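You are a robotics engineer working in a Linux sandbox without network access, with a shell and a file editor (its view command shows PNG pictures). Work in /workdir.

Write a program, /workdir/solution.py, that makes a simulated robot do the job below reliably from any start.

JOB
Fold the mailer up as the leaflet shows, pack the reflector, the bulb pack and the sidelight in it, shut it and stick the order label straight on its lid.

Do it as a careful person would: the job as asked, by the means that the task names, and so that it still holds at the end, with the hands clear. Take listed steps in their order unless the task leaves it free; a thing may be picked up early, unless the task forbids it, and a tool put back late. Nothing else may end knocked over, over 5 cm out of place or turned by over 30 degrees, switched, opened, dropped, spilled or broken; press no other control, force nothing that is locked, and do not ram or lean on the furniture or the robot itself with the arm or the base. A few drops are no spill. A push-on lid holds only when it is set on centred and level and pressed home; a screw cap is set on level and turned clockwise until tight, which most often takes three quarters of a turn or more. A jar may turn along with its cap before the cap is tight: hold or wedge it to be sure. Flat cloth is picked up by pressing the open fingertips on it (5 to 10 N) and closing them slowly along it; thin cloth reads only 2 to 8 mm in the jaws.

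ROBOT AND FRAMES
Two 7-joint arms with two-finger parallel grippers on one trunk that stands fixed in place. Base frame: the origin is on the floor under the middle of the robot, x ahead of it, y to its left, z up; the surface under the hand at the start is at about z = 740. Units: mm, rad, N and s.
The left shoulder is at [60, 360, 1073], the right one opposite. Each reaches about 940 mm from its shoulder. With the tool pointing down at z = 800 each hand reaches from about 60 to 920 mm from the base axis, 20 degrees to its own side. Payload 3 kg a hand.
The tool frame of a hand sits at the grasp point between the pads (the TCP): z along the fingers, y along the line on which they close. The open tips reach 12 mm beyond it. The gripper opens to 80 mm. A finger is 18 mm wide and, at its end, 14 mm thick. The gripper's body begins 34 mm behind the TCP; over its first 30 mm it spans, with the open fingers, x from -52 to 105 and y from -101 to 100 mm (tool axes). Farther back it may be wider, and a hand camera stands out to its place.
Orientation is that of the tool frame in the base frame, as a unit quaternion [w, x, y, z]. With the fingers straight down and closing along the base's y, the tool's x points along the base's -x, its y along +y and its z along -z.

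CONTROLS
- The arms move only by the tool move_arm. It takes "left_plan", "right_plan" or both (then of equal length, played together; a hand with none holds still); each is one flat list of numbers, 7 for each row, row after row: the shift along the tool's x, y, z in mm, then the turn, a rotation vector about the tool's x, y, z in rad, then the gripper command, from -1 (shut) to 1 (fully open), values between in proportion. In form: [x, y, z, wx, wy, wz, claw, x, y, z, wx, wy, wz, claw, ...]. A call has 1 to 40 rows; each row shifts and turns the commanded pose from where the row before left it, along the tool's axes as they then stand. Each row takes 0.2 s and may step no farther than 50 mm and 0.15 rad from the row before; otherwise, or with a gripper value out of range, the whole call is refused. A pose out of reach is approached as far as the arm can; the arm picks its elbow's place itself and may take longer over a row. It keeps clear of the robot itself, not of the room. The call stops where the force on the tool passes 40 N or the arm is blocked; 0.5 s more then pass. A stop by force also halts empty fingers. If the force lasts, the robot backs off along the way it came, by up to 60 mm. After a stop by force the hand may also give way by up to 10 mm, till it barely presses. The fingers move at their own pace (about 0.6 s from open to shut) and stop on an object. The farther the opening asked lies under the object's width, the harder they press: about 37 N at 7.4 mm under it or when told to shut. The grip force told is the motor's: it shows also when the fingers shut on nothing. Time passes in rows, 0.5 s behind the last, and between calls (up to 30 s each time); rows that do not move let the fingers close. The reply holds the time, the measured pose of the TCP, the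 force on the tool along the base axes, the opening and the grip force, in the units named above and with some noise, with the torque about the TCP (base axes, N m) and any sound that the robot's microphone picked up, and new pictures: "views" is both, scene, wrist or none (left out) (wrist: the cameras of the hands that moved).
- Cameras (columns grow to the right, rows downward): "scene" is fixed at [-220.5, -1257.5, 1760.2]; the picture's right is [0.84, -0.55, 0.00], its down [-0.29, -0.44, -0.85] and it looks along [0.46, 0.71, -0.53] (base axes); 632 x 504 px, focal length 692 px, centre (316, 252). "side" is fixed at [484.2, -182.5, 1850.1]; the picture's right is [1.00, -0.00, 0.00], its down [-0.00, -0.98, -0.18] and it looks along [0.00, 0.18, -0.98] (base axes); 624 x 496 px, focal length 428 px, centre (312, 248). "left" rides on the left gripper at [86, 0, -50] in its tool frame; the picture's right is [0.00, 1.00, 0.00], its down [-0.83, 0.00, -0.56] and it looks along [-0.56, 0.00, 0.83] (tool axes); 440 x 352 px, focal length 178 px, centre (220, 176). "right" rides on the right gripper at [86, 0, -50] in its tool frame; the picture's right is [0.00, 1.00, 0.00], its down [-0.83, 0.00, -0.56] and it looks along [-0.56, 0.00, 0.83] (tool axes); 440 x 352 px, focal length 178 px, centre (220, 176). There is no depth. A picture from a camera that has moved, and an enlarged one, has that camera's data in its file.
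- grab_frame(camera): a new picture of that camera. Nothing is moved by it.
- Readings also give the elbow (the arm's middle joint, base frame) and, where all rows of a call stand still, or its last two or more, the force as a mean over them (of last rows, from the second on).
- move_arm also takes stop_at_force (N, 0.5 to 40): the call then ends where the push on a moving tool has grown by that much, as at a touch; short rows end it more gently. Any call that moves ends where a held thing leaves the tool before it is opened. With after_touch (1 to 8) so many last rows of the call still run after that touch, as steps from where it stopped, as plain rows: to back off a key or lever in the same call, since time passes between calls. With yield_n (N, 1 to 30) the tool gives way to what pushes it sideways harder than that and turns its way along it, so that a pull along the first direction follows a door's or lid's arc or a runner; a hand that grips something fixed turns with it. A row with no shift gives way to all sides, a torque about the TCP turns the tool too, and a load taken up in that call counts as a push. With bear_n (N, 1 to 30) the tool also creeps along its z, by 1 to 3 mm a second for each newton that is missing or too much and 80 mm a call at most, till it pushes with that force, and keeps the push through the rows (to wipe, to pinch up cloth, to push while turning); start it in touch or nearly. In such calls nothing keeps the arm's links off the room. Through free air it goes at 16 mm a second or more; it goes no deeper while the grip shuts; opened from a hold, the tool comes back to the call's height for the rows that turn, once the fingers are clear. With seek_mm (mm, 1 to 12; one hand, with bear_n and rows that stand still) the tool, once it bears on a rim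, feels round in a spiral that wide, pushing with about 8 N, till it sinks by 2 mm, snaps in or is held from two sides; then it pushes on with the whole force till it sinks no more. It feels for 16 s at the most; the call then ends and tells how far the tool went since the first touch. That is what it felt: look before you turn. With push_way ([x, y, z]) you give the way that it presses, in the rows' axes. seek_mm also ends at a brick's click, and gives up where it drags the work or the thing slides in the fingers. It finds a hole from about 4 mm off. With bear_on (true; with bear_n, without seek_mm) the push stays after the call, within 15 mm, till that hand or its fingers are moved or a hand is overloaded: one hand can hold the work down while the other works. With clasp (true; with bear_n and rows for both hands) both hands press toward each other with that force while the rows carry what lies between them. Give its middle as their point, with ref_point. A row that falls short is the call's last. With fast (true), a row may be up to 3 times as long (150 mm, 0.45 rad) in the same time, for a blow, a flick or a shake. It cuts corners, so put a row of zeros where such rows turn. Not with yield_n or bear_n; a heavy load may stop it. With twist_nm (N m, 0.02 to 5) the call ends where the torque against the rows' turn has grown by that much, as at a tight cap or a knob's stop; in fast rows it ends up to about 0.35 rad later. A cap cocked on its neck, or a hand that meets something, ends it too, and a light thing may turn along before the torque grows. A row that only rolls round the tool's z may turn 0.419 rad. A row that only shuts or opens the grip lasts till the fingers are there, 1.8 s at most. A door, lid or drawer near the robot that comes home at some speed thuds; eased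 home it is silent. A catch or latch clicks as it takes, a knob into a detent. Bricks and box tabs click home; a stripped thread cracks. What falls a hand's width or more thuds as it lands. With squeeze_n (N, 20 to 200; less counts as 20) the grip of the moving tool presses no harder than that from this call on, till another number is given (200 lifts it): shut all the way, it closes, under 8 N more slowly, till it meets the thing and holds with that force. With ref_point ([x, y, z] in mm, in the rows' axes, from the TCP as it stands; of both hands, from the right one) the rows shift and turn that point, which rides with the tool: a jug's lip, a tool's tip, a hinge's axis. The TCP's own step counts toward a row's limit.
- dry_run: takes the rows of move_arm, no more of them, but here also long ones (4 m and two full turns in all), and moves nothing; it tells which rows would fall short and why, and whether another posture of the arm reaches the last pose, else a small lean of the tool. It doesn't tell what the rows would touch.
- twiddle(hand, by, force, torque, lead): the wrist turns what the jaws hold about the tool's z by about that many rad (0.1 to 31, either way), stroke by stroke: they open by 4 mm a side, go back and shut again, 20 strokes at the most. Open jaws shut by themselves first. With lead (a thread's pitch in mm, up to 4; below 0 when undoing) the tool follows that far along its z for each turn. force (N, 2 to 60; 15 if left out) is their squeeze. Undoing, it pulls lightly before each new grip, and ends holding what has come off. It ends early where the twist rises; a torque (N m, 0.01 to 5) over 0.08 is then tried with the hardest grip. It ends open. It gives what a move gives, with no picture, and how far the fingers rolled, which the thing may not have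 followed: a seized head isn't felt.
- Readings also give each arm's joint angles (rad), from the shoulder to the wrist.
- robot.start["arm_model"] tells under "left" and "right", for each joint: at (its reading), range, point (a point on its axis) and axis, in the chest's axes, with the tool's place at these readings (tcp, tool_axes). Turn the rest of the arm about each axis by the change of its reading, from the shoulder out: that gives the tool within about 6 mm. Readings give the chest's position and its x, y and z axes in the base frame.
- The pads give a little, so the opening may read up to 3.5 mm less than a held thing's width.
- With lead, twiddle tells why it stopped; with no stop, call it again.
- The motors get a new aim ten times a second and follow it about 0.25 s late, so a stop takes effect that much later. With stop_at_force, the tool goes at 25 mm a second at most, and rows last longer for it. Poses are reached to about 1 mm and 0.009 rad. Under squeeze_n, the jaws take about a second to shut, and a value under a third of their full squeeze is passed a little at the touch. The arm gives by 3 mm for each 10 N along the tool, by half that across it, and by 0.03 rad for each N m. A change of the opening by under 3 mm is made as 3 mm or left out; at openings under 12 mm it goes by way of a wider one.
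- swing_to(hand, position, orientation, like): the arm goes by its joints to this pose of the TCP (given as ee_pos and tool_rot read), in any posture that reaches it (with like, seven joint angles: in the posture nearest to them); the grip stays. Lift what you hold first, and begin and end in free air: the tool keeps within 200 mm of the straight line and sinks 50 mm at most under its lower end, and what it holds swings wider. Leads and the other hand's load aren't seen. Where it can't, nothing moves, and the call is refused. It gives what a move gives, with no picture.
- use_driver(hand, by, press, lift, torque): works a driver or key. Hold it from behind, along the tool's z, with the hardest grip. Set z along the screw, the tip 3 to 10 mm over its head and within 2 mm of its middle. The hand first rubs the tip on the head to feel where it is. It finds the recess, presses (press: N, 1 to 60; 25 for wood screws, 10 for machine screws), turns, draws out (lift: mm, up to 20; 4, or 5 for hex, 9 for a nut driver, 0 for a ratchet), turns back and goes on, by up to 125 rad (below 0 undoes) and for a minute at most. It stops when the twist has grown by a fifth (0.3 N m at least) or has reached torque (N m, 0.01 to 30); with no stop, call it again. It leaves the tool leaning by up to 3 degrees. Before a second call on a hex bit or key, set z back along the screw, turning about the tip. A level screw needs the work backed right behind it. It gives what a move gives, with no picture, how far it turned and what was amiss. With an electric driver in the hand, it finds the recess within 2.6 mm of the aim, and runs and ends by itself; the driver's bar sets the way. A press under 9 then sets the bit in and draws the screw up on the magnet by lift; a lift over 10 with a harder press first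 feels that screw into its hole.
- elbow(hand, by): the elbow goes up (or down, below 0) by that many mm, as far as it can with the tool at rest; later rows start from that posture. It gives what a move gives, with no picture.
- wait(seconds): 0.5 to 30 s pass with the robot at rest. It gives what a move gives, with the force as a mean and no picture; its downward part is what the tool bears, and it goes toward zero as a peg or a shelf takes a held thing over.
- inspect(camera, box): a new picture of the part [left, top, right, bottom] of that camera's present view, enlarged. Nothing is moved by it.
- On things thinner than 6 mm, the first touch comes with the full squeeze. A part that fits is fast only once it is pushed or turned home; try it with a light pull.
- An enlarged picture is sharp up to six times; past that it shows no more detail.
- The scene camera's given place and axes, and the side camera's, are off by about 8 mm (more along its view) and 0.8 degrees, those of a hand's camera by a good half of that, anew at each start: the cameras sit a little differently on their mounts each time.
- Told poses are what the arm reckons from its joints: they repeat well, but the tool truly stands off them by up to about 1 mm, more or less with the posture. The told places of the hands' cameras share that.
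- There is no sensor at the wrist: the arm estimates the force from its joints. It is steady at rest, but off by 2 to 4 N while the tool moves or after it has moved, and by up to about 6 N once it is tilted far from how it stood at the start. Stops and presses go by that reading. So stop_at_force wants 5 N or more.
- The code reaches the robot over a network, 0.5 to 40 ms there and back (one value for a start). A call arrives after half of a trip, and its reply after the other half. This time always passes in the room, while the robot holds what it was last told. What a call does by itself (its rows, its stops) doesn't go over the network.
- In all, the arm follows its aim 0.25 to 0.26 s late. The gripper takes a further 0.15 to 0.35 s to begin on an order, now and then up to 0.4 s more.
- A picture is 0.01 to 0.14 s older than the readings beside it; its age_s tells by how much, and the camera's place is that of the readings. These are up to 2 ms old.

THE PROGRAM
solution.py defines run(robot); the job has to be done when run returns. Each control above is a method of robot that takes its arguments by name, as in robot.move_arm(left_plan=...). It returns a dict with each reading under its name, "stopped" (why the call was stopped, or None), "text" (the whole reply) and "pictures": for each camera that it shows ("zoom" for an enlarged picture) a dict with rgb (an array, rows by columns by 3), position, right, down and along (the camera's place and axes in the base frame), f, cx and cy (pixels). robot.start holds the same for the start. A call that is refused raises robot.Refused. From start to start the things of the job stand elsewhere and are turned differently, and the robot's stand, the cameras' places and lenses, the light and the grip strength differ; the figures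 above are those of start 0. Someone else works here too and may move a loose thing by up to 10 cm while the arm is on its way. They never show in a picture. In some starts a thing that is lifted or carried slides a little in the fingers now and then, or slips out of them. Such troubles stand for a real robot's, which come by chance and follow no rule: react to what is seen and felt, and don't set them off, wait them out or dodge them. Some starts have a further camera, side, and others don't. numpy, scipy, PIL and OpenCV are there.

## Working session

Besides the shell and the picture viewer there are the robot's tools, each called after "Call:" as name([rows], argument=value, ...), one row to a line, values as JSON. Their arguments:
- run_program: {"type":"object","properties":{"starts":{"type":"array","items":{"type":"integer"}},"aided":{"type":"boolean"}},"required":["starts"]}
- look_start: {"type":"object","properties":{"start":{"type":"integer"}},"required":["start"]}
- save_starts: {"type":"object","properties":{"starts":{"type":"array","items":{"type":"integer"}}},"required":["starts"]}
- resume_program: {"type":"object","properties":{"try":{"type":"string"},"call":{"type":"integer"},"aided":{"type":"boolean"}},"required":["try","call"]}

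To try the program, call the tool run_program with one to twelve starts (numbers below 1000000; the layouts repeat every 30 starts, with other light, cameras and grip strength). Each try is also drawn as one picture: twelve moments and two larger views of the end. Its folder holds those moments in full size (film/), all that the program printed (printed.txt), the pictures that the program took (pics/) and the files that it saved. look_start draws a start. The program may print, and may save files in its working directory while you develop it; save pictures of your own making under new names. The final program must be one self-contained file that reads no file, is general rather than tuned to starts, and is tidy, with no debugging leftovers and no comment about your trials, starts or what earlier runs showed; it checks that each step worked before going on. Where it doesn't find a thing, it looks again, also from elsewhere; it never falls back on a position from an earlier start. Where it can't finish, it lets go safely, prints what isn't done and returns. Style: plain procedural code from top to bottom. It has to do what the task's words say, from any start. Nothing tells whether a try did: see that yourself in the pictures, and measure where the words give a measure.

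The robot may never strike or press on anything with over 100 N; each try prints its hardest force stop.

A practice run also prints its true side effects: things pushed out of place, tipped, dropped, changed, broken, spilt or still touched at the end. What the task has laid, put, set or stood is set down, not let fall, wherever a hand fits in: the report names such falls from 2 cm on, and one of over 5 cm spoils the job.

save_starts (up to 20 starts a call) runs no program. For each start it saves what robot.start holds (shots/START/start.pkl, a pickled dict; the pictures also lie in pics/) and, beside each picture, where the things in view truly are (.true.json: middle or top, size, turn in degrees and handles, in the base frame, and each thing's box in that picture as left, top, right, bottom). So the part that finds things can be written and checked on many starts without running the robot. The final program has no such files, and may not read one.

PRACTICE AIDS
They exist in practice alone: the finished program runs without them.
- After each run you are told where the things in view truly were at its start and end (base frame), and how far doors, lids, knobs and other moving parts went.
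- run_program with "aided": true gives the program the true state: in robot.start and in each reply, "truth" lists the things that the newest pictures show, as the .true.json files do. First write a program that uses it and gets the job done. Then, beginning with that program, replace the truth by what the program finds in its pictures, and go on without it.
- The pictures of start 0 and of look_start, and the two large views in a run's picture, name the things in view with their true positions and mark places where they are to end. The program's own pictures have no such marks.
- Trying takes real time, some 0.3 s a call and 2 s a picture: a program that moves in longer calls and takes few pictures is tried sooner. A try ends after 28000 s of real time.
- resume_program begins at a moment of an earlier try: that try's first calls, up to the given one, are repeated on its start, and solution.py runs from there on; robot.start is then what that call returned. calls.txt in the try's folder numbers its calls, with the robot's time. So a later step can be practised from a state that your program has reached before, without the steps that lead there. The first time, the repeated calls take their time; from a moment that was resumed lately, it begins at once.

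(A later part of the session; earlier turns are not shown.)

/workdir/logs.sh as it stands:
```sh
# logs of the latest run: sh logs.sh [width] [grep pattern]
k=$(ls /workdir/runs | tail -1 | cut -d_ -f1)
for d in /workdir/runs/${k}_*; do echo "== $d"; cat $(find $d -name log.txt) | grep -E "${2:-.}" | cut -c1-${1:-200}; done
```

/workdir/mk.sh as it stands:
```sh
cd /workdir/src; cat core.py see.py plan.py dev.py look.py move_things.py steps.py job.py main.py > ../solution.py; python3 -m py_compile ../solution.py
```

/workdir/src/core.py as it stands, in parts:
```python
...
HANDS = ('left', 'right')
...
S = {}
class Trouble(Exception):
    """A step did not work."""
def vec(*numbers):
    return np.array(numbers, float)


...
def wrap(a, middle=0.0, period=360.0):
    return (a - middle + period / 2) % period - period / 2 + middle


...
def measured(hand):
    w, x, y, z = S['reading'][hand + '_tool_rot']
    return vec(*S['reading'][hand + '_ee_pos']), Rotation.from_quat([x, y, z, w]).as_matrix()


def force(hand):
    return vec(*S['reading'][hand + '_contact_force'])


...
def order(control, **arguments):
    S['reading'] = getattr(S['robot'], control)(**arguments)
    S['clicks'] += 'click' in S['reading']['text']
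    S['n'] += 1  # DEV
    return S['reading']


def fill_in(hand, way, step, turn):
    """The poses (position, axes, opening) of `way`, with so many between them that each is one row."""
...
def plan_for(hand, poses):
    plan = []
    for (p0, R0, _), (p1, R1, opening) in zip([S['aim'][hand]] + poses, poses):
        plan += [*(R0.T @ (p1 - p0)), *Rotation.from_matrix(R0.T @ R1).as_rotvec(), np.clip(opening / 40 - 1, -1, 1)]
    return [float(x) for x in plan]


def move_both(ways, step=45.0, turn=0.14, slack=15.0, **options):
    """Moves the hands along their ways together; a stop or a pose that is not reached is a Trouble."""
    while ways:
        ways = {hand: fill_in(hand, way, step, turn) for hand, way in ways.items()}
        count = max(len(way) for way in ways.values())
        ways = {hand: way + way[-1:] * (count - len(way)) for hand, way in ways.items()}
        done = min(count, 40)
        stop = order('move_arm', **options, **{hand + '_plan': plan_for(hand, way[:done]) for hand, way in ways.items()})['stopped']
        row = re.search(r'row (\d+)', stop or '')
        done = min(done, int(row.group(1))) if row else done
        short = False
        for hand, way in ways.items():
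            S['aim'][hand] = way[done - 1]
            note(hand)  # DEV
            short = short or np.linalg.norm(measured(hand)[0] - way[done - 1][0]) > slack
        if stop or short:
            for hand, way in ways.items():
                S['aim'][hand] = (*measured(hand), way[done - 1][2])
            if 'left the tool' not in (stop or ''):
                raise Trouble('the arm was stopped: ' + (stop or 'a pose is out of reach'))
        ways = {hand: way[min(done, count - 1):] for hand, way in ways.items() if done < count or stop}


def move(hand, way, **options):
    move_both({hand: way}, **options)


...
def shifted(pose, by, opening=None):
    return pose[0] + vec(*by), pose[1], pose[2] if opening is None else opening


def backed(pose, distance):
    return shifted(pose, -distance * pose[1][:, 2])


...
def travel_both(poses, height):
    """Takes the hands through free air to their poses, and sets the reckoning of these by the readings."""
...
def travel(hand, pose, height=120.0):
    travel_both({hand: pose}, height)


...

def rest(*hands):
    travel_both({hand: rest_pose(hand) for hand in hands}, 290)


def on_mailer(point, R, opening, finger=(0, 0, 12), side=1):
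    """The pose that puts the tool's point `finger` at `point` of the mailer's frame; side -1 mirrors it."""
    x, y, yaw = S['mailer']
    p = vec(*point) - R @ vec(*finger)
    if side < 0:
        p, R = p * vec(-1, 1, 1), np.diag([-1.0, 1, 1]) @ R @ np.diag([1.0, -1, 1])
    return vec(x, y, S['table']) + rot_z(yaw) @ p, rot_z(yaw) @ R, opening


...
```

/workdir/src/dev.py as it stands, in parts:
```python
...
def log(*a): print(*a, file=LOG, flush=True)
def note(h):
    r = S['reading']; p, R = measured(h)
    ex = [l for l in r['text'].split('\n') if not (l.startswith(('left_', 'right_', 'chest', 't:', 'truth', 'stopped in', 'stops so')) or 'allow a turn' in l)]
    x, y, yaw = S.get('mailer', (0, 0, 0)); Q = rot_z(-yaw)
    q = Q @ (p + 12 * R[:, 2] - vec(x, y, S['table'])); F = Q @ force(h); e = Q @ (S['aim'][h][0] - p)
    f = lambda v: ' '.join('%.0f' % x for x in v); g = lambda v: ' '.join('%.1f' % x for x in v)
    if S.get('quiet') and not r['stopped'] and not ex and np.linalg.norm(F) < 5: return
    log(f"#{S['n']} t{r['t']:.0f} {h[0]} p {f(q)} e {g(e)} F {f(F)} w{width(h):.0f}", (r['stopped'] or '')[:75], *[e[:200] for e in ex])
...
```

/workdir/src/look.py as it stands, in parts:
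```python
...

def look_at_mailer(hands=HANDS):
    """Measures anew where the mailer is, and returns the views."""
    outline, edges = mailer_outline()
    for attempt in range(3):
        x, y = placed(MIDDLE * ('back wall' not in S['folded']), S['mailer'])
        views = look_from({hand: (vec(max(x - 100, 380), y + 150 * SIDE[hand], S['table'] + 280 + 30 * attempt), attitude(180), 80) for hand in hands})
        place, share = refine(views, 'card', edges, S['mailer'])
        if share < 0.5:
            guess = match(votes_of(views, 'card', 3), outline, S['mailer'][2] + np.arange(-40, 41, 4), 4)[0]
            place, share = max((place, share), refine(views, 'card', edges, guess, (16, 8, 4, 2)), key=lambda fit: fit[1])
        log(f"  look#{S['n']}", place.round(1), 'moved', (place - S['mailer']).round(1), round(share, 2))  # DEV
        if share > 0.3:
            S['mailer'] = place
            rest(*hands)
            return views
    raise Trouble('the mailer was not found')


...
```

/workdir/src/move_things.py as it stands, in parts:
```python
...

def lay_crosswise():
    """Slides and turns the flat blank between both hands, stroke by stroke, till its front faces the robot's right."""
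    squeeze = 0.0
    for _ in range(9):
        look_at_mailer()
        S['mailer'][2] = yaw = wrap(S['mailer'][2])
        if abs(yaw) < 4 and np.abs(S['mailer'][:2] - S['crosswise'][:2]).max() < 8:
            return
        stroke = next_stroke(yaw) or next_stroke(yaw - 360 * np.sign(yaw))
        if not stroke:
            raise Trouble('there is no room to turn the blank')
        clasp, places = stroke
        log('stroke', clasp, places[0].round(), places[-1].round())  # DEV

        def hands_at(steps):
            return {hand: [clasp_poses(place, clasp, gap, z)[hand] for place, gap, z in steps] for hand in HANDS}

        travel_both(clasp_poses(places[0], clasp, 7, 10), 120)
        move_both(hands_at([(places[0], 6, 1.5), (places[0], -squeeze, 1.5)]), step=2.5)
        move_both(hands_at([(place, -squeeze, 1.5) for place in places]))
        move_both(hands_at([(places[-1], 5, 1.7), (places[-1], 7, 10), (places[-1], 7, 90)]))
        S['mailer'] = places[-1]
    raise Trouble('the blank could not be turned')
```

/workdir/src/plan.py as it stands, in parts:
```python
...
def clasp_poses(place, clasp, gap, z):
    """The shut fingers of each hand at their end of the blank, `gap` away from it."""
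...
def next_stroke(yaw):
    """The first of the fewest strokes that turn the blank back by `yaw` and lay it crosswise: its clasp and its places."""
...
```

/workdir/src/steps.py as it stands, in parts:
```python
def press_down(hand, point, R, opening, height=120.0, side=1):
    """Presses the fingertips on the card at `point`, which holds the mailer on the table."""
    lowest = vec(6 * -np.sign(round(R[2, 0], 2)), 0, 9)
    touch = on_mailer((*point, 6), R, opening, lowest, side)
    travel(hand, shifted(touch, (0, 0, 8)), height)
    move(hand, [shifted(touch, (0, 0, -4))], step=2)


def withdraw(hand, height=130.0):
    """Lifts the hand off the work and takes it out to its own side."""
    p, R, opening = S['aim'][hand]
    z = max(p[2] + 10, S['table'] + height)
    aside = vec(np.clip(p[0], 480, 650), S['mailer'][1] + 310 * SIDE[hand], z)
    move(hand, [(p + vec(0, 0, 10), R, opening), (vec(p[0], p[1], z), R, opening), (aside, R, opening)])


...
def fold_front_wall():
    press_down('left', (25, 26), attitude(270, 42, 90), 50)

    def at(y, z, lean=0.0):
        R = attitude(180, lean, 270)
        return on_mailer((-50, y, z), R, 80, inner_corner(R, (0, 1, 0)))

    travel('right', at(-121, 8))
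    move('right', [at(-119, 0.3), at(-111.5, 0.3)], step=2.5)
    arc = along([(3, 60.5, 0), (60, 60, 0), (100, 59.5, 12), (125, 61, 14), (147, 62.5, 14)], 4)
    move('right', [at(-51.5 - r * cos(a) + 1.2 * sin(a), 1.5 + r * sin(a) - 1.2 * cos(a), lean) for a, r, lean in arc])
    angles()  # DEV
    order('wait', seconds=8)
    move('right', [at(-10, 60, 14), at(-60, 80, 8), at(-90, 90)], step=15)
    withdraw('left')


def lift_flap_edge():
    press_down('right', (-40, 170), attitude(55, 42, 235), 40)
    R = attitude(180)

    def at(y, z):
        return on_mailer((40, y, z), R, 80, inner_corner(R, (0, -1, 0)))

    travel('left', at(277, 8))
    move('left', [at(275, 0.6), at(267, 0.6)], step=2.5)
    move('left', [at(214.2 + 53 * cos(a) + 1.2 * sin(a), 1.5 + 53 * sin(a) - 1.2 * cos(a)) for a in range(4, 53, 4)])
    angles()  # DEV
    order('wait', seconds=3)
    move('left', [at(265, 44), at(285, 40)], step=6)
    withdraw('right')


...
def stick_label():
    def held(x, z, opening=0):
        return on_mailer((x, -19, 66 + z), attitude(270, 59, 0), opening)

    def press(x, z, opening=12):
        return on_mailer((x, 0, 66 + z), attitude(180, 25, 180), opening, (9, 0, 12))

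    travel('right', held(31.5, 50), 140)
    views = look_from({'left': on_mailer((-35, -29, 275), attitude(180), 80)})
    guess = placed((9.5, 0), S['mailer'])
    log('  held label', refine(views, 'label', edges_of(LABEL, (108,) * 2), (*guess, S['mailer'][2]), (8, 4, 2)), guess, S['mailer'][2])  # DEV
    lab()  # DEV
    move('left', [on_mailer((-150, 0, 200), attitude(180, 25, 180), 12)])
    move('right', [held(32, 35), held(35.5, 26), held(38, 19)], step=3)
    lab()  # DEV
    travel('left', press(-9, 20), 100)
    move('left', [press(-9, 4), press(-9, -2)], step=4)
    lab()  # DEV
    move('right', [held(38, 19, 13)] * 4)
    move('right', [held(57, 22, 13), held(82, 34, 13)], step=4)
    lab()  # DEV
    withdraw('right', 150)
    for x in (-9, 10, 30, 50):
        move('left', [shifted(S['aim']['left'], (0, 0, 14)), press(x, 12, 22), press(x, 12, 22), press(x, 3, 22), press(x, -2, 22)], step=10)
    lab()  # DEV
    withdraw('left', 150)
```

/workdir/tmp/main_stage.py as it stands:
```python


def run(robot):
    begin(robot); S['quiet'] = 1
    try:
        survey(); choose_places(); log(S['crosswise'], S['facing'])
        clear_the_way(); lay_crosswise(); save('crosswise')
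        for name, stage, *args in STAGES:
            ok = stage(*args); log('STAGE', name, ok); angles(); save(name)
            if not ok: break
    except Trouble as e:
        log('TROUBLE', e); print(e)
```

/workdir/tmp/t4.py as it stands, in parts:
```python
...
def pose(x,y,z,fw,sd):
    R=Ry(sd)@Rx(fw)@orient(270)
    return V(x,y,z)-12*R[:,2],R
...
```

```bash
cd /workdir && cp tmp/main_stage.py src/main.py && python3 - <<'EOF'
s=open('src/core.py').read()
a=s.index("def move_both("); b=s.index("def move(hand")
s=s[:a]+'''def move_both(ways, step=45.0, turn=0.14, jolts=1):
    """Moves the hands along their ways together, and goes on after so many stops by force; else a stop is a Trouble."""
    while ways:
        ways = {hand: fill_in(hand, way, step, turn) for hand, way in ways.items()}
        count = max(len(way) for way in ways.values())
        ways = {hand: way + way[-1:] * (count - len(way)) for hand, way in ways.items()}
        done = min(count, 40)
        stop = order('move_arm', **{hand + '_plan': plan_for(hand, way[:done]) for hand, way in ways.items()})['stopped']
        row = re.search(r'row (\\d+)', stop or '')
        done = min(done, max(int(row.group(1)) - 1, 1)) if row else done
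        for hand, way in ways.items():
            S['aim'][hand] = way[done - 1]
            note(hand)  # DEV
        short = 'out of reach' in S['reading']['text']
        if stop or short:
            for hand, way in ways.items():
                S['aim'][hand] = (*measured(hand), way[done - 1][2])
            jolts -= 'left the tool' not in (stop or '')
            if jolts < 0 or short:
                raise Trouble('a pose is out of reach' if short else 'the arm met something')
        ways = {hand: way[min(done - bool(stop), count - 1):] for hand, way in ways.items() if done < count or stop}


'''+s[b:]
s=s.replace('''def on_mailer(point''','''def feel_table(poses):
    """Touches the table with fingertips that stand on it at `poses`, and tells how much higher it is for each hand."""
    move_both({hand: [shifted(pose, (0, 0, z)) for z in (3, -1.8)] for hand, pose in poses.items()}, step=2.5)
    heights = {hand: measured(hand)[0][2] - pose[0][2] for hand, pose in poses.items()}
    log('    table', [round(float(z), 1) for z in heights.values()])  # DEV
    move_both({hand: [shifted(pose, (0, 0, 3.5))] for hand, pose in poses.items()})
    if max(heights.values()) > 2.2:
        raise Trouble('a finger came down on the card')
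    return heights


def press(hand, way, newtons, free):
    """Goes on along `way` till the hand presses with that force; `free` is what it read in free air."""
    for _ in range(4):
        missing = newtons + (force(hand) - free) @ way
        if missing < 2:
            break
        move(hand, [shifted(S['aim'][hand], way * min(missing / 3, 2.5))])


def on_mailer(point''')
open('src/core.py','w').write(s)

s=open('src/move_things.py').read()
a=s.index("def lay_crosswise")
s=s[:a]+'''def lay_crosswise():
    """Slides and turns the flat blank between both hands, stroke by stroke, till its front faces the robot's right."""
    for _ in range(9):
        look_at_mailer(aside=False)
        S['mailer'][2] = yaw = wrap(S['mailer'][2])
        if abs(yaw) < 4 and np.abs(S['mailer'][:2] - S['crosswise'][:2]).max() < 8:
            rest(*HANDS)
            return True
        stroke = next_stroke(yaw) or next_stroke(yaw - 360 * np.sign(yaw))
        if not stroke:
            raise Trouble('there is no room to turn the blank')
        clasp, places = stroke
        log('stroke', clasp, places[0].round(), places[-1].round())  # DEV

        def hands_at(steps):
            return {hand: [clasp_poses(place, clasp, gap, table[hand] + z)[hand] for place, gap, z in steps] for hand in HANDS}

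        travel_both(clasp_poses(places[0], clasp, 7, 10), 120)
        table = feel_table(clasp_poses(places[0], clasp, 7, 0))
        move_both(hands_at([(places[0], 6, 1.7), (places[0], 0, 1.7)]), step=2.5)
        halves = [place for a, b in zip(places, places[1:]) for place in ((a + b) / 2, b)]
        move_both(hands_at([(place, 0, 1.7) for place in halves + places[-1:]]), jolts=3)
        move_both(hands_at([(places[-1], gap, z) for gap, z in ((2, 1.9), (5, 3), (7, 10), (7, 90))]))
        S['mailer'] = places[-1]
    return False
'''
open('src/move_things.py','w').write(s)

s=open('src/look.py').read()
s=s.replace("def look_at_mailer(hands=HANDS):","def look_at_mailer(hands=HANDS, aside=True):")
s=s.replace("            rest(*hands)\n","            if aside:\n                rest(*hands)\n")
open('src/look.py','w').write(s)

s=open('src/steps.py').read()
s=s.replace("""    move(hand, [shifted(touch, (0, 0, -4))], step=2)
""","""    free = force(hand)
    move(hand, [shifted(touch, (0, 0, -4))], step=2)
    press(hand, vec(0, 0, -1), 14, free)
""")
s=s.replace("""    travel('right', at(-121, 8))
    move('right', [at(-119, 0.3), at(-111.5, 0.3)], step=2.5)
""","""    travel('right', at(-120, 8))
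    table = feel_table({'right': at(-120, 0)})['right']
    move('right', [at(-119, table + 1), at(-111.5, table + 0.6)], step=1.5)
""")
s=s.replace("""    travel('left', at(277, 8))
    move('left', [at(275, 0.6), at(267, 0.6)], step=2.5)
""","""    travel('left', at(277, 8))
    table = feel_table({'left': at(277, 0)})['left']
    move('left', [at(275, table + 1), at(267, table + 0.6)], step=1.5)
""")
s=s.replace("""    move('left', [at(265, 44), at(285, 40)], step=6)
    withdraw('right')
""","""    move('left', [at(265, 44), at(285, 42), at(320, 50)], step=8)
    move('right', [shifted(S['aim']['right'], (0, 0, 12)), backed(shifted(S['aim']['right'], (0, 0, 12)), 50)])
    withdraw('right')
""")
s=s.replace("    def press(x, z, opening=12):","    def on_lid(x, z, opening=12):").replace("travel('left', press(-9, 20), 100)","travel('left', on_lid(-9, 20), 100)").replace("[press(-9, 4), press(-9, -2)]","[on_lid(-9, 4), on_lid(-9, -2)]").replace("press(x, 12, 22), press(x, 12, 22), press(x, 3, 22), press(x, -2, 22)","on_lid(x, 12, 22), on_lid(x, 12, 22), on_lid(x, 3, 22), on_lid(x, -2, 22)")
open('src/steps.py','w').write(s)
EOF
grep -n "slack\|options" src/*.py; sh mk.sh; grep -h "out of reach" runs/0[2-4]*/log.txt | cut -c1-260 | head
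```

```text
src/core.py:126:def move(hand, way, **options):
src/core.py:127:    move_both({hand: way}, **options)
src/core.py:130:def grip(hand, opening, **options):
src/core.py:131:    move(hand, [(*S['aim'][hand][:2], opening)], **options)
src/dev.py:42:    np.set_printoptions(precision=2, suppress=True, linewidth=250); np.seterr(all='ignore')
#266 t474 l p 45 -3 45 e -1.7 -1.9 44.9 F -1 -0 3 w41  left hand out of reach, approached as far as the arm can: row 1 (row 1: the arm can't take that pose from this posture; short by 0.0 mm and 0.07 rad)
#4 t8 l p 608 -206 282 e 2.5 -23.5 -3.6 F -0 -2 0 w80  left hand out of reach, approached as far as the arm can: row 14 (row 14: the arm is stretched; short by 24.0 mm and 0.052 rad)
#4 t8 l p 760 -3 279 e 2.7 -4.0 -1.3 F -2 2 -0 w80  left hand out of reach, approached as far as the arm can: row 13 (row 13: the arm is stretched; short by 6.0 mm and 0.017 rad)
```

```bash
cd /workdir && python3 - <<'EOF'
s=open('src/core.py').read()
a=s.index("def move_both("); b=s.index("def move(hand")
s=s[:a]+'''def move_both(ways, step=45.0, turn=0.14, jolts=2):
    """Moves the hands along their ways together, and goes on after so many stops; one more is a Trouble."""
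    while ways:
        ways = {hand: fill_in(hand, way, step, turn) for hand, way in ways.items()}
        count = max(len(way) for way in ways.values())
        ways = {hand: way + way[-1:] * (count - len(way)) for hand, way in ways.items()}
        done = min(count, 40)
        reply = order('move_arm', **{hand + '_plan': plan_for(hand, way[:done]) for hand, way in ways.items()})
        stop, short = reply['stopped'], 'out of reach' in reply['text']
        row = re.search(r'(?:stopped in|the arm can:) row (\\d+)', reply['text'])
        done = min(done, int(row.group(1))) if row else done
        for hand, way in ways.items():
            S['aim'][hand] = way[done - 1]
            note(hand)  # DEV
            if stop or short:
                S['aim'][hand] = (*measured(hand), way[done - 1][2])
        jolts -= short or 'left the tool' not in (stop or 'left the tool')
        if jolts < 0 or short and done == count and any(np.linalg.norm(S['aim'][hand][0] - way[-1][0]) > 15 for hand, way in ways.items()):
            raise Trouble('a pose is out of reach' if short else 'the arm met something')
        done = max(done - 2, 0) if stop else done
        ways = {hand: way[done:] for hand, way in ways.items() if done < count}


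'''+s[b:]
open('src/core.py','w').write(s)
EOF
sh mk.sh; cat > tmp/show.sh <<'EOF'
# stage logs of the latest run
cd /workdir; sh logs.sh ${1:-170} | awk '/^==|stroke/{p=1} /^blank/{p=0} p' | grep -v "drift\|SAVE\|table \[\|^  bare.* 1.0$" | awk '!/^#/ || /stopped|reach|click|thud/'
EOF
```

```text
(no output)
```

Call:
run_program(starts=[5,9,14], aided=true)

```text
start 5: the program ran to its end; ended at 396 s after 184 calls; force stops 0; side effects: none; picture: runs/059_start5/film.png
truly, at the start (base frame, mm): mailer middle [736.0, -32.0, 741.0], turned 77.0 degrees; reflector middle [559.0, 216.0, 748.0], turned -66.0 degrees; mailer inside top [732.0, -31.0, 743.0], turned 77.0 degrees; bulb pack middle [654.0, 229.0, 748.0], turned -29.0 degrees; sidelight middle [648.0, 339.0, 748.0], turned -18.0 degrees; order label middle [519.0, -300.0, 816.0], turned -99.0 degrees; label feeder middle [573.0, -308.0, 777.0], turned -99.0 degrees; mailer left back ear middle [632.0, -119.0, 741.0], turned to 0.0 degrees (shut 90.0, open 0.0); mailer left lid wing middle [553.0, -93.0, 741.0], turned to 0.0 degrees (shut 90.0, open 0.0); mailer left inner wall middle [694.0, -216.0, 741.0], turned to -0.0 degrees (shut 90.0, open 0.0); mailer left wall top middle [701.0, -183.0, 741.0], turned to -0.0 degrees (shut 90.0, open 0.0); mailer left outer wall middle [709.0, -149.0, 741.0], turned to -0.0 degrees (shut 90.0, open 0.0); mailer lid middle [576.0, 5.0, 741.0], turned to -0.0 degrees (shut 90.0, open 0.0); mailer back wall middle [655.0, -13.0, 741.0], turned to -0.0 degrees (shut 90.0, open 0.0); mailer left front ear middle [791.0, -155.0, 741.0], turned to -0.0 degrees (shut 90.0, open 0.0); mailer tuck flap middle [500.0, 22.0, 741.0],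 turned to -0.0 degrees (shut 90.0, open 0.0)
truly, at the end (base frame, mm): mailer middle [562.0, 131.0, 741.0], turned -90.0 degrees; reflector middle [554.0, 555.0, 748.0], turned 0.0 degrees; mailer inside top [566.0, 131.0, 743.0], turned -90.0 degrees; bulb pack middle [643.0, 495.0, 748.0], turned 0.0 degrees; sidelight middle [792.0, 390.0, 748.0], turned -1.0 degrees; order label middle [519.0, -300.0, 816.0], turned -99.0 degrees; label feeder middle [573.0, -308.0, 777.0], turned -99.0 degrees; mailer left inner wall middle [561.0, 320.0, 742.0], turned to 0.1 degrees (shut 90.0, open 0.0); mailer right inner wall middle [562.0, -58.0, 743.0], turned to 0.2 degrees (shut 90.0, open 0.0); mailer left lid wing middle [649.0, 232.0, 848.0], turned to 0.1 degrees (shut 90.0, open 0.0); mailer right lid wing middle [650.0, 32.0, 848.0], turned to 0.0 degrees (shut 90.0, open 0.0); mailer left wall top middle [561.0, 286.0, 742.0], turned to -0.2 degrees (shut 90.0, open 0.0); mailer right wall top middle [562.0, -24.0, 742.0], turned to 0.3 degrees (shut 90.0, open 0.0); mailer left front ear middle [527.0, 227.0, 773.0], turned to 60.5 degrees (shut 90.0, open 0.0); mailer right front ear middle [528.0, 35.0, 773.0], turned to 60.3 degrees (shut 90.0, open 0.0); mailer left outer wall middle [561.0, 251.0, 742.0], turned to 0.1 degrees (shut 90.0, open 0.0)
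truly, parts that move: mailer left back ear turns from 90 (shut) to 0 (open) degrees: 0 at the start, -5.9 to 1.3 on the way, -0.5 at the end; mailer left lid wing turns from 90 (shut) to 0 (open) degrees: 0 at the start, 0 to 0.1 on the way, 0.1 at the end; mailer left inner wall turns from 90 (shut) to 0 (open) degrees: -0 at the start, -0 to 6.5 on the way, 0.1 at the end; mailer left wall top turns from 90 (shut) to 0 (open) degrees: -0 at the start, -0.3 to 6.1 on the way, -0.2 at the end; mailer left outer wall turns from 90 (shut) to 0 (open) degrees: -0 at the start, -0.9 to 0.5 on the way, 0.1 at the end; mailer lid turns from 90 (shut) to 0 (open) degrees: -0 at the start, -0 to 10.5 on the way, 0 at the end; mailer back wall turns from 90 (shut) to 0 (open) degrees: -0 at the start, -0 to 138.7 on the way, 71.3 at the end; mailer left front ear turns from 90 (shut) to 0 (open) degrees: -0 at the start, -20.3 to 103.8 on the way, 60.5 at the end

start 9: the program ran to its end; ended at 169 s after 92 calls; force stops 1, the hardest at 40 N; side effects: none; picture: runs/059_start9/film.png
truly, at the start (base frame, mm): mailer middle [402.0, -63.0, 741.0], turned -112.0 degrees; reflector middle [281.0, 283.0, 748.0], turned -68.0 degrees; mailer inside top [406.0, -64.0, 743.0], turned -112.0 degrees; bulb pack middle [515.0, 328.0, 748.0], turned -128.0 degrees; sidelight middle [400.0, 285.0, 748.0], turned 153.0 degrees; order label middle [424.0, -430.0, 816.0], turned -84.0 degrees; mailer lid middle [554.0, -126.0, 741.0], turned to -0.0 degrees (shut 90.0, open 0.0); mailer back wall middle [479.0, -95.0, 741.0], turned to -0.0 degrees (shut 90.0, open 0.0); mailer right lid wing middle [516.0, -218.0, 741.0], turned to 0.0 degrees (shut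 90.0, open 0.0); mailer right back ear middle [436.0, -193.0, 741.0], turned to 0.0 degrees (shut 90.0, open 0.0); mailer tuck flap middle [626.0, -155.0, 741.0], turned to -0.0 degrees (shut 90.0, open 0.0); mailer left lid wing middle [592.0, -33.0, 741.0], turned to 0.0 degrees (shut 90.0, open 0.0); mailer left back ear middle [518.0, 5.0, 741.0], turned to 0.0 degrees (shut 90.0, open 0.0); mailer right outer wall middle [356.0, -174.0, 741.0], turned to -0.0 degrees (shut 90.0, open 0.0); mailer right wall top middle [343.0, -206.0, 741.0], turned to -0.0 degrees (shut 90.0, open 0.0); mailer left inner wall middle [474.0, 112.0, 741.0], turned to -0.0 degrees (shut 90.0, open 0.0)
truly, at the end (base frame, mm): mailer middle [467.0, -58.0, 741.0], turned -3.0 degrees; reflector middle [395.0, 405.0, 748.0], turned 180.0 degrees; mailer inside top [467.0, -54.0, 743.0], turned -3.0 degrees; bulb pack middle [576.0, 360.0, 748.0], turned 180.0 degrees; sidelight middle [400.0, 285.0, 748.0], turned 153.0 degrees; order label middle [424.0, -430.0, 816.0], turned -84.0 degrees; label feeder middle [478.0, -425.0, 777.0], turned -84.0 degrees; mailer tuck flap middle [481.0, 184.0, 742.0], turned to -0.0 degrees (shut 90.0, open 0.0); mailer lid middle [476.0, 106.0, 742.0], turned to 0.0 degrees (shut 90.0, open 0.0); mailer right lid wing middle [576.0, 101.0, 742.0], turned to 0.1 degrees (shut 90.0, open 0.0); mailer left lid wing middle [376.0, 112.0, 742.0], turned to 0.1 degrees (shut 90.0, open 0.0); mailer front wall middle [462.0, -140.0, 746.0], turned to 8.1 degrees (shut 90.0, open 0.0); mailer right front ear middle [569.0, -145.0, 746.0], turned to 0.1 degrees (shut 90.0, open 0.0); mailer back wall middle [471.0, 25.0, 741.0], turned to -0.0 degrees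 (shut 90.0, open 0.0); mailer right back ear middle [579.0, 18.0, 742.0], turned to 0.3 degrees (shut 90.0, open 0.0); mailer left back ear middle [364.0, 30.0, 742.0], turned to 1.0 degrees (shut 90.0, open 0.0)
truly, parts that move: mailer lid turns from 90 (shut) to 0 (open) degrees: -0 at the start, -0 to 0.2 on the way, 0 at the end; mailer back wall turns from 90 (shut) to 0 (open) degrees: -0 at the start, -0 to 0.1 on the way, -0 at the end; mailer right lid wing turns from 90 (shut) to 0 (open) degrees: 0 at the start, 0 to 0.1 on the way, 0.1 at the end; mailer right back ear turns from 90 (shut) to 0 (open) degrees: 0 at the start, 0 to 1.6 on the way, 0.3 at the end; mailer tuck flap turns from 90 (shut) to 0 (open) degrees: -0 at the start, -0 to -0 on the way, -0 at the end; mailer left lid wing turns from 90 (shut) to 0 (open) degrees: 0 at the start, 0 to 0.1 on the way, 0.1 at the end; mailer left back ear turns from 90 (shut) to 0 (open) degrees: 0 at the start, 0 to 1.3 on the way, 1 at the end; mailer right outer wall turns from 90 (shut) to 0 (open) degrees: -0 at the start, -0 to 0.4 on the way, 0.4 at the end

start 14: the program ran to its end; ended at 271 s after 126 calls; force stops 0; side effects: none; picture: runs/059_start14/film.png
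truly, at the start (base frame, mm): mailer middle [422.0, -136.0, 741.0], turned 14.0 degrees; reflector middle [491.0, 263.0, 748.0], turned -117.0 degrees; mailer inside top [421.0, -132.0, 743.0], turned 14.0 degrees; bulb pack middle [568.0, 80.0, 748.0], turned 176.0 degrees; sidelight middle [398.0, 197.0, 748.0], turned -158.0 degrees; order label middle [354.0, -568.0, 816.0], turned -75.0 degrees; mailer front wall middle [441.0, -216.0, 741.0], turned to 0.0 degrees (shut 90.0, open 0.0); mailer left front ear middle [337.0, -241.0, 741.0], turned to -0.0 degrees (shut 90.0, open 0.0); mailer right front ear middle [545.0, -190.0, 741.0], turned to -0.0 degrees (shut 90.0, open 0.0); mailer left outer wall middle [305.0, -165.0, 741.0], turned to -0.0 degrees (shut 90.0, open 0.0); label feeder middle [406.0, -554.0, 777.0], turned -75.0 degrees; mailer left wall top middle [271.0, -173.0, 741.0], turned to -0.0 degrees (shut 90.0, open 0.0); mailer right outer wall middle [538.0, -108.0, 741.0], turned to -0.0 degrees (shut 90.0, open 0.0); mailer left inner wall middle [238.0, -181.0, 741.0], turned to -0.0 degrees (shut 90.0, open 0.0); mailer right wall top middle [572.0, -99.0, 741.0], turned to -0.0 degrees (shut 90.0, open 0.0); mailer back wall middle [402.0, -55.0, 741.0], turned to -0.0 degrees (shut 90.0, open 0.0)
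truly, at the end (base frame, mm): mailer middle [561.0, 20.0, 794.0], turned -97.0 degrees; reflector middle [576.0, 285.0, 748.0], turned 0.0 degrees; mailer inside top [560.0, 21.0, 799.0], turned -97.0 degrees; bulb pack middle [696.0, 210.0, 748.0], turned 180.0 degrees; sidelight middle [359.0, 264.0, 748.0], turned 153.0 degrees; mailer lid middle [458.0, 32.0, 837.0], turned to 9.8 degrees (shut 90.0, open 0.0); mailer left lid wing middle [470.0, 132.0, 835.0], turned to 2.4 degrees (shut 90.0, open 0.0); mailer tuck flap middle [382.0, 41.0, 825.0], turned to -2.9 degrees (shut 90.0, open 0.0); mailer back wall middle [538.0, 23.0, 845.0], turned to 100.0 degrees (shut 90.0, open 0.0); mailer left back ear middle [552.0, 130.0, 848.0], turned to -8.7 degrees (shut 90.0, open 0.0); mailer right lid wing middle [447.0, -67.0, 837.0], turned to 0.4 degrees (shut 90.0, open 0.0); mailer right back ear middle [527.0, -83.0, 849.0], turned to -8.8 degrees (shut 90.0, open 0.0); mailer left outer wall middle [574.0, 140.0, 794.0], turned to 0.9 degrees (shut 90.0, open 0.0); mailer front wall middle [521.0, 25.0, 744.0], turned to 80.0 degrees (shut 90.0, open 0.0); mailer left wall top middle [577.0, 174.0, 794.0], turned to -0.4 degrees (shut 90.0, open 0.0); mailer right inner wall middle [539.0, -167.0, 796.0], turned to 0.4 degrees (shut 90.0, open 0.0)
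truly, parts that move: mailer front wall turns from 90 (shut) to 0 (open) degrees: 0 at the start, 0 to 144.3 on the way, 80 at the end; mailer left front ear turns from 90 (shut) to 0 (open) degrees: -0 at the start, -21.7 to -0 on the way, -1.3 at the end; mailer right front ear turns from 90 (shut) to 0 (open) degrees: -0 at the start, -21.7 to 0.1 on the way, -2.4 at the end; mailer left outer wall turns from 90 (shut) to 0 (open) degrees: -0 at the start, -0 to 2.7 on the way, 0.9 at the end; mailer left wall top turns from 90 (shut) to 0 (open) degrees: -0 at the start, -0.4 to 5.6 on the way, -0.4 at the end; mailer right outer wall turns from 90 (shut) to 0 (open) degrees: -0 at the start, -0 to 0.9 on the way, 0.2 at the end; mailer left inner wall turns from 90 (shut) to 0 (open) degrees: -0 at the start, -0 to 6.1 on the way, 0.4 at the end; mailer right wall top turns from 90 (shut) to 0 (open) degrees: -0 at the start, -0 to 0.5 on the way, 0.4 at the end
a pose is out of reach
```

```bash
cd /workdir; sh tmp/show.sh | head -190
```

```text
== /workdir/runs/059_start14
stroke (((26, 269.2), (26, -113.3)), ((90, 0), (90, 0))) [ 421. -136.   14.] [446. -57.   0.]
  look#54 [445.6 -56.7   0.1] moved [-0.4  0.1  0.1] 0.87
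   #63  (446, -56, -1, 0) fw=143 lfe=-15 rfe=-15
  look#69 [445.6 -55.7  -0.6] moved [ 0.   1.  -0.7] 0.83
STAGE the front wall True
   #71  (446, -56, -1, 0) fw=85 lfe=-9 rfe=-9
   #79  (445, -57, -1, 0) tf=48
   #90  (442, -59, -2, 13) bw=27 lfe=-9 liw=6 lwt=6 l=11 tf=29
   #93  (446, -61, -2, 0) bw=139 fw=85 lbe=-4 lfe=-9 l=2 rbe=-4
   #96  (446, -61, -2, 0) bw=82 lfe=-9 l=2
  look#101 [446.3 -60.1  -2.1] moved [ 0.7 -4.4 -1.5] 0.59
STAGE the back wall True
   #103  (446, -61, -2, 0) bw=82 fw=85 l=2 rfe=-9 tf=24
   #109  (544, 8, -67, 56) fw=74 lbe=-21 lfe=-2 llw=8 low=2 l=12 rfe=-2 tf=-24
   #112  (547, 9, -66, 54) fw=74 lbe=-21 lfe=-2 llw=12 low=2 l=12 rfe=-4
   #116  (532, 31, -84, 53) bw=144 fw=72 lfe=-2 llw=2 l=12 rbe=-19 rfe=-2 rlw=13 tf=-13
   #119  (533, 30, -84, 54) fw=72 lfe=-2 llw=2 l=12 rbe=-18 rfe=-2 tf=-12
#124 t270 l p -75 -55 194 e 1.1 0.2 38.9 F -0 0 -0 w30  left hand out of reach, approached as far as the arm can: row 4 (row 4: joint 5, 6 at its end (1 is at the shoulde
#124 t270 r p 149 -16 268 e 0.9 0.3 -0.2 F -0 -0 -0 w80  left hand out of reach, approached as far as the arm can: row 4 (row 4: joint 5, 6 at its end (1 is at the should
#125 t270 l p -75 -57 202 e 0.8 1.6 29.8 F 0 0 1 w30  left hand out of reach, approached as far as the arm can: row 1 (row 1: joint 5, 6 at its end (1 is at the shoulder)
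#125 t270 r p 151 -23 268 e -0.5 0.3 0.1 F 1 -1 1 w80  left hand out of reach, approached as far as the arm can: row 1 (row 1: joint 5, 6 at its end (1 is at the shoulder
#126 t271 l p -75 -57 204 e 0.4 1.3 30.9 F 0 0 -0 w30  left hand out of reach, approached as far as the arm can: row 1 (row 1: joint 5, 6 at its end (1 is at the shoulder
#126 t271 r p 150 -31 267 e 0.3 -0.3 0.7 F 1 1 -0 w80  left hand out of reach, approached as far as the arm can: row 1 (row 1: joint 5, 6 at its end (1 is at the shoulder
TROUBLE a pose is out of reach
== /workdir/runs/059_start5
stroke (((131.5, 78), (-131.5, 78)), ((90, 0), (0, 22))) [736. -32.  77.] [713. -13.  43.]
  look#54 [726.4 -17.   47.6] moved [13.7 -4.1  4.8] 0.91
stroke (((131.5, 78), (-131.5, 78)), ((90, 0), (90, 0))) [726. -17.  48.] [724. -19.  43.]
  look#63 [724.5 -19.3  43.1] moved [ 0.3 -0.1 -0.2] 0.92
stroke (((26, 269.2), (26, -113.3)), ((90, 0), (0, 22))) [724. -19.  43.] [662.  56.   0.]
  look#72 [676.8  54.7   3.1] moved [14.8 -1.6  3.1] 0.91
stroke (((26, 269.2), (26, -113.3)), ((90, 0), (90, 0))) [677.  55.   3.] [662.  56.   0.]
  look#81 [661.8  55.6  -0. ] moved [-0.2 -0.7 -0. ] 0.92
   #91  (662, 56, 0, 0) fw=142 lfe=-15 rfe=-15
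  look#97 [662.   56.6  -0.6] moved [ 0.2  1.1 -0.6] 0.84
STAGE the front wall True
   #99  (662, 56, 0, 0) fw=85 lfe=-8
   #109  (661, 56, -1, 0) tf=49
   #121  (658, 52, -2, 13) bw=27 lfe=-8 liw=6 lwt=6 l=10 tf=30
   #124  (663, 48, -3, 0) bw=137 fw=84 lbe=-2 lfe=-8 rbe=-2
   #127  (663, 48, -3, 0) bw=80 lfe=-8
  look#132 [662.9  48.1  -3.4] moved [ 0.8 -8.5 -2.8] 0.69
STAGE the back wall True
   #134  (663, 48, -3, 0) bw=80 fw=84 lfe=-8 tf=25
   #140  (565, 179, -81, 0) bw=71 fw=90 lfe=-8 rfe=101
   #143  (562, 160, -90, 0) bw=71 fw=87 lfe=-8 rfe=61
   #147  (561, 160, -90, 0) bw=63 fw=87 lfe=-8 rbe=125 rfe=61
   #150  (561, 159, -90, 0) bw=63 fw=87 lfe=-8 rbe=74 rfe=61
  look#157 [562.1 159.6 -90.2] moved [ 0.1 13.3 -0.2] 0.99
STAGE the right ears True
   #159  (561, 159, -90, 0) lfe=-8 rfe=61
   #165  (568, 113, -99, 0) bw=68 fw=91 lfe=104 rbe=74 rfe=60
   #168  (561, 131, -90, 0) fw=87 lfe=60 rbe=73 rfe=60
   #172  (562, 131, -90, 0) bw=70 fw=87 lfe=60 rbe=73 rfe=60
   #175  (561, 131, -90, 0) bw=71 fw=87 lfe=60 rbe=73 rfe=60
  look#182 [562.6 130.9 -89.8] moved [  0.6 -15.3   0.2] 0.99
  bare (105, 115, 125) (54,) (35, 42) -1 0.0
STAGE the left ears False
   #184  (562, 131, -90, 0) lfe=60 rfe=60
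== /workdir/runs/059_start9
stroke (((-131.5, 78), (131.5, 78)), ((90, 0), (90, 0))) [ 402.  -64. -112.] [424. -82. -45.]
  look#56 [423.3 -81.1 -46.8] moved [-0.6  1.1 -1.9] 0.96
stroke (((26, 269.2), (26, -113.3)), ((0, 22), (0, 22))) [423. -81. -47.] [466. -68.  -0.]
  look#65 [455.  -56.1 -17.1] moved [-11.   11.8 -17.1] 0.93
stroke (((26, 269.2), (26, -113.3)), ((90, 0), (90, 0))) [455. -56. -17.] [466. -68.  -0.]
  look#74 [466.5 -68.6  -0.1] moved [ 0.5 -0.6 -0.1] 0.93
#79 t136 r p -50 -173 1 e -0.3 -0.1 -2.6 F -1 -1 -2 w80 stopped in row 5 (right hand): the force on the tool passed its limit at 40
   #84  (467, -58, -3, 0) fw=7
  look#90 [467.2 -58.1  -3.1] moved [ 0.7 10.5 -3. ] 0.82
  bare (-60, -30, 30, 60) (-68,) (3,) 1 0.0
STAGE the front wall False
   #92  (467, -58, -3, 0) fw=8
```

```bash
cd /workdir && grep -A22 "#134 " runs/059_start5/log.txt | cut -c1-160; echo; grep -A8 "#103 " runs/059_start14/log.txt | cut -c1-200; echo; grep -B6 -A6 "#79 " runs/059_start9/log.txt | cut -c1-160; ls runs/059_start14/film runs/059_start5/film | tr '\n' ' '; sed -n '/^def fold_front_ear/,/^def fold_back_ear/p;/^def wall_grip/,/^def carry/p' runs/036_*/solution.py | head -60
```

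```text
   #134  (663, 48, -3, 0) bw=80 fw=84 lfe=-8 tf=25
SAVE the back wall n=134 {'folded': {'back wall', 'front wall'}, 'mailer': [662.87, 48.08, -3.37]}
    drift#135 l [-1.3  0.3  1.2] [ 0. -4. -3.]
#137 t270 l p -56 -54 45 e 0.6 0.3 -2.4 F -1 -3 8 w3 
    drift#138 r [ 0.9 -0.   0.4] [-2. -2. -0.]
#139 t277 r p 121 -24 24 e -11.6 -3.1 1.9 F 26 3 -1 w74 
   #140  (565, 179, -81, 0) bw=71 fw=90 lfe=-8 rfe=101
   #143  (562, 160, -90, 0) bw=71 fw=87 lfe=-8 rfe=61
    drift#144 r [ 0.5 -1.1  0.1] [-2. -5. -4.]
   #147  (561, 160, -90, 0) bw=63 fw=87 lfe=-8 rbe=125 rfe=61
   #150  (561, 159, -90, 0) bw=63 fw=87 lfe=-8 rbe=74 rfe=61
  look#157 [562.1 159.6 -90.2] moved [ 0.1 13.3 -0.2] 0.99
    drift#158 l [ 0.6 -0.  -0.9] [ 0.  0. -2.]
    drift#158 r [ 0.3 -0.2 -0.4] [ 4.  2. -4.]
  bare (105, 115, 125) (-54,) (35, 42) 1 1.0
  bare (105, 115, 125) (54,) (35, 42) 1 1.0
STAGE the right ears True
   #159  (561, 159, -90, 0) lfe=-8 rfe=61
SAVE the right ears n=159 {'folded': {'back wall', 'front wall'}, 'mailer': [562.08, 159.59, -90.18]}
    drift#160 r [ 1.6 -0.8 -0.2] [ 0. -4. -7.]
    drift#163 l [ 0.6 -0.5 -0.5] [-2.  2. -2.]
#164 t344 l p -120 -26 25 e 10.7 -1.8 0.6 F -28 -0 1 w74 
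   #165  (568, 113, -99, 0) bw=68 fw=91 lfe=104 rbe=74 rfe=60

   #103  (446, -61, -2, 0) bw=82 fw=85 l=2 rfe=-9 tf=24
SAVE the back wall n=103 {'folded': {'front wall', 'back wall'}, 'mailer': [446.32, -60.09, -2.07]}
    drift#104 l [ 0.8  1.2 -0.7] [-0. -4.  3.]
#105 t210 l p -55 -54 48 e 0.4 0.7 -3.0 F -4 -2 8 w0 
#106 t215 l p -55 -54 47 e 0.1 0.8 -3.7 F 3 -5 13 w0 
    drift#107 r [0.7 1.  0. ] [ 2. -2.  4.]
   #109  (544, 8, -67, 56) fw=74 lbe=-21 lfe=-2 llw=8 low=2 l=12 rfe=-2 tf=-24
   #112  (547, 9, -66, 54) fw=74 lbe=-21 lfe=-2 llw=12 low=2 l=12 rfe=-4
    drift#113 r [0.1 0.1 0. ] [-3.  2. -1.]

    drift#75 l [0.2 0.8 0.3] [-0. -2. -4.]
    drift#75 r [-0.4  0.4 -0.1] [ 2.  6. -0.]
SAVE crosswise n=75 {'folded': set(), 'mailer': [466.47, -68.55, -0.1]}
    drift#76 l [-2.4  0.1  0.6] [-3. -2. -3.]
#77 t132 l p 27 20 9 e -1.5 -0.4 -5.0 F -1 -1 14 w50 
    drift#78 r [ 0.3 -0.4 -0.7] [ 2. -0. -2.]
#79 t136 r p -50 -173 1 e -0.3 -0.1 -2.6 F -1 -1 -2 w80 stopped in row 5 (right hand): the force on the tool passed its limit at 40
#80 t137 r p -49 -173 1 e -0.5 -0.3 -2.4 F -6 -1 14 w80 
    table [0.6]
   #84  (467, -58, -3, 0) fw=7
  look#90 [467.2 -58.1  -3.1] moved [ 0.7 10.5 -3. ] 0.82
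    drift#91 l [ 0.   0.1 -6.2] [-2.  2. -6.]
    drift#91 r [0.1 1.  0.3] [ 2.  2. -2.]
runs/059_start14/film: 00_0s.png 01_24s.png 02_38s.png 03_56s.png 04_76s.png 05_100s.png 06_118s.png 07_143s.png 08_170s.png 09_203s.png 10_232s.png 11_271s.png  runs/059_start5/film: 00_0s.png 01_22s.png 02_48s.png 03_70s.png 04_90s.png 05_113s.png 06_149s.png 07_176s.png 08_212s.png 09_256s.png 10_328s.png 11_396s.png def wall_grip(hand, opening, z=45.0, y=0.0, tilt=0.0):
    """The hold on the front wall, which leans out a little; `tilt` lifts the far end of the mailer."""
    edge = vec(88.2, 0, 0)
    point = edge + rot_y(tilt) @ (vec(55, y - 53.5, z) - edge)
    return on_mailer(point, rot_y(tilt) @ rot_x(2.6) @ attitude(0, 25, 0), opening, side=-SIDE[hand])


def take_front_wall(hand):
    travel(hand, backed(wall_grip(hand, 40, y=-3), 40), 150)
    move(hand, [wall_grip(hand, 40, y=-3), wall_grip(hand, 0, y=-1), wall_grip(hand, 0, y=-1), wall_grip(hand, 0)], step=15)


def carry(hand, goal):
def fold_front_ear(hand):
    side = -SIDE[hand]

    def at(a, z=26.0):
        off = 1.5 + 9 * abs(cos(a)) + 6.75 * abs(sin(a))
        point = (85 + 30 * cos(a) + off * sin(a), -51.5 + 30 * sin(a) - off * cos(a), z)
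        R = attitude(270)
        return on_mailer(point, R, 80, vec(0, 46.75 * np.sign(R[:, 1] @ vec(-1, 0, 0)), 12), side)

    travel(hand, at(-35, 80), 130)
    move(hand, [at(-35)] + [at(a) for a in range(-25, 156, 10)], step=20)
    angles()  # DEV
    order('wait', seconds=8)
    move(hand, [at(140), at(125), at(110), at(95), at(95, 90)], step=20)
    angles()  # DEV


def fold_back_ear(hand, behind):
```

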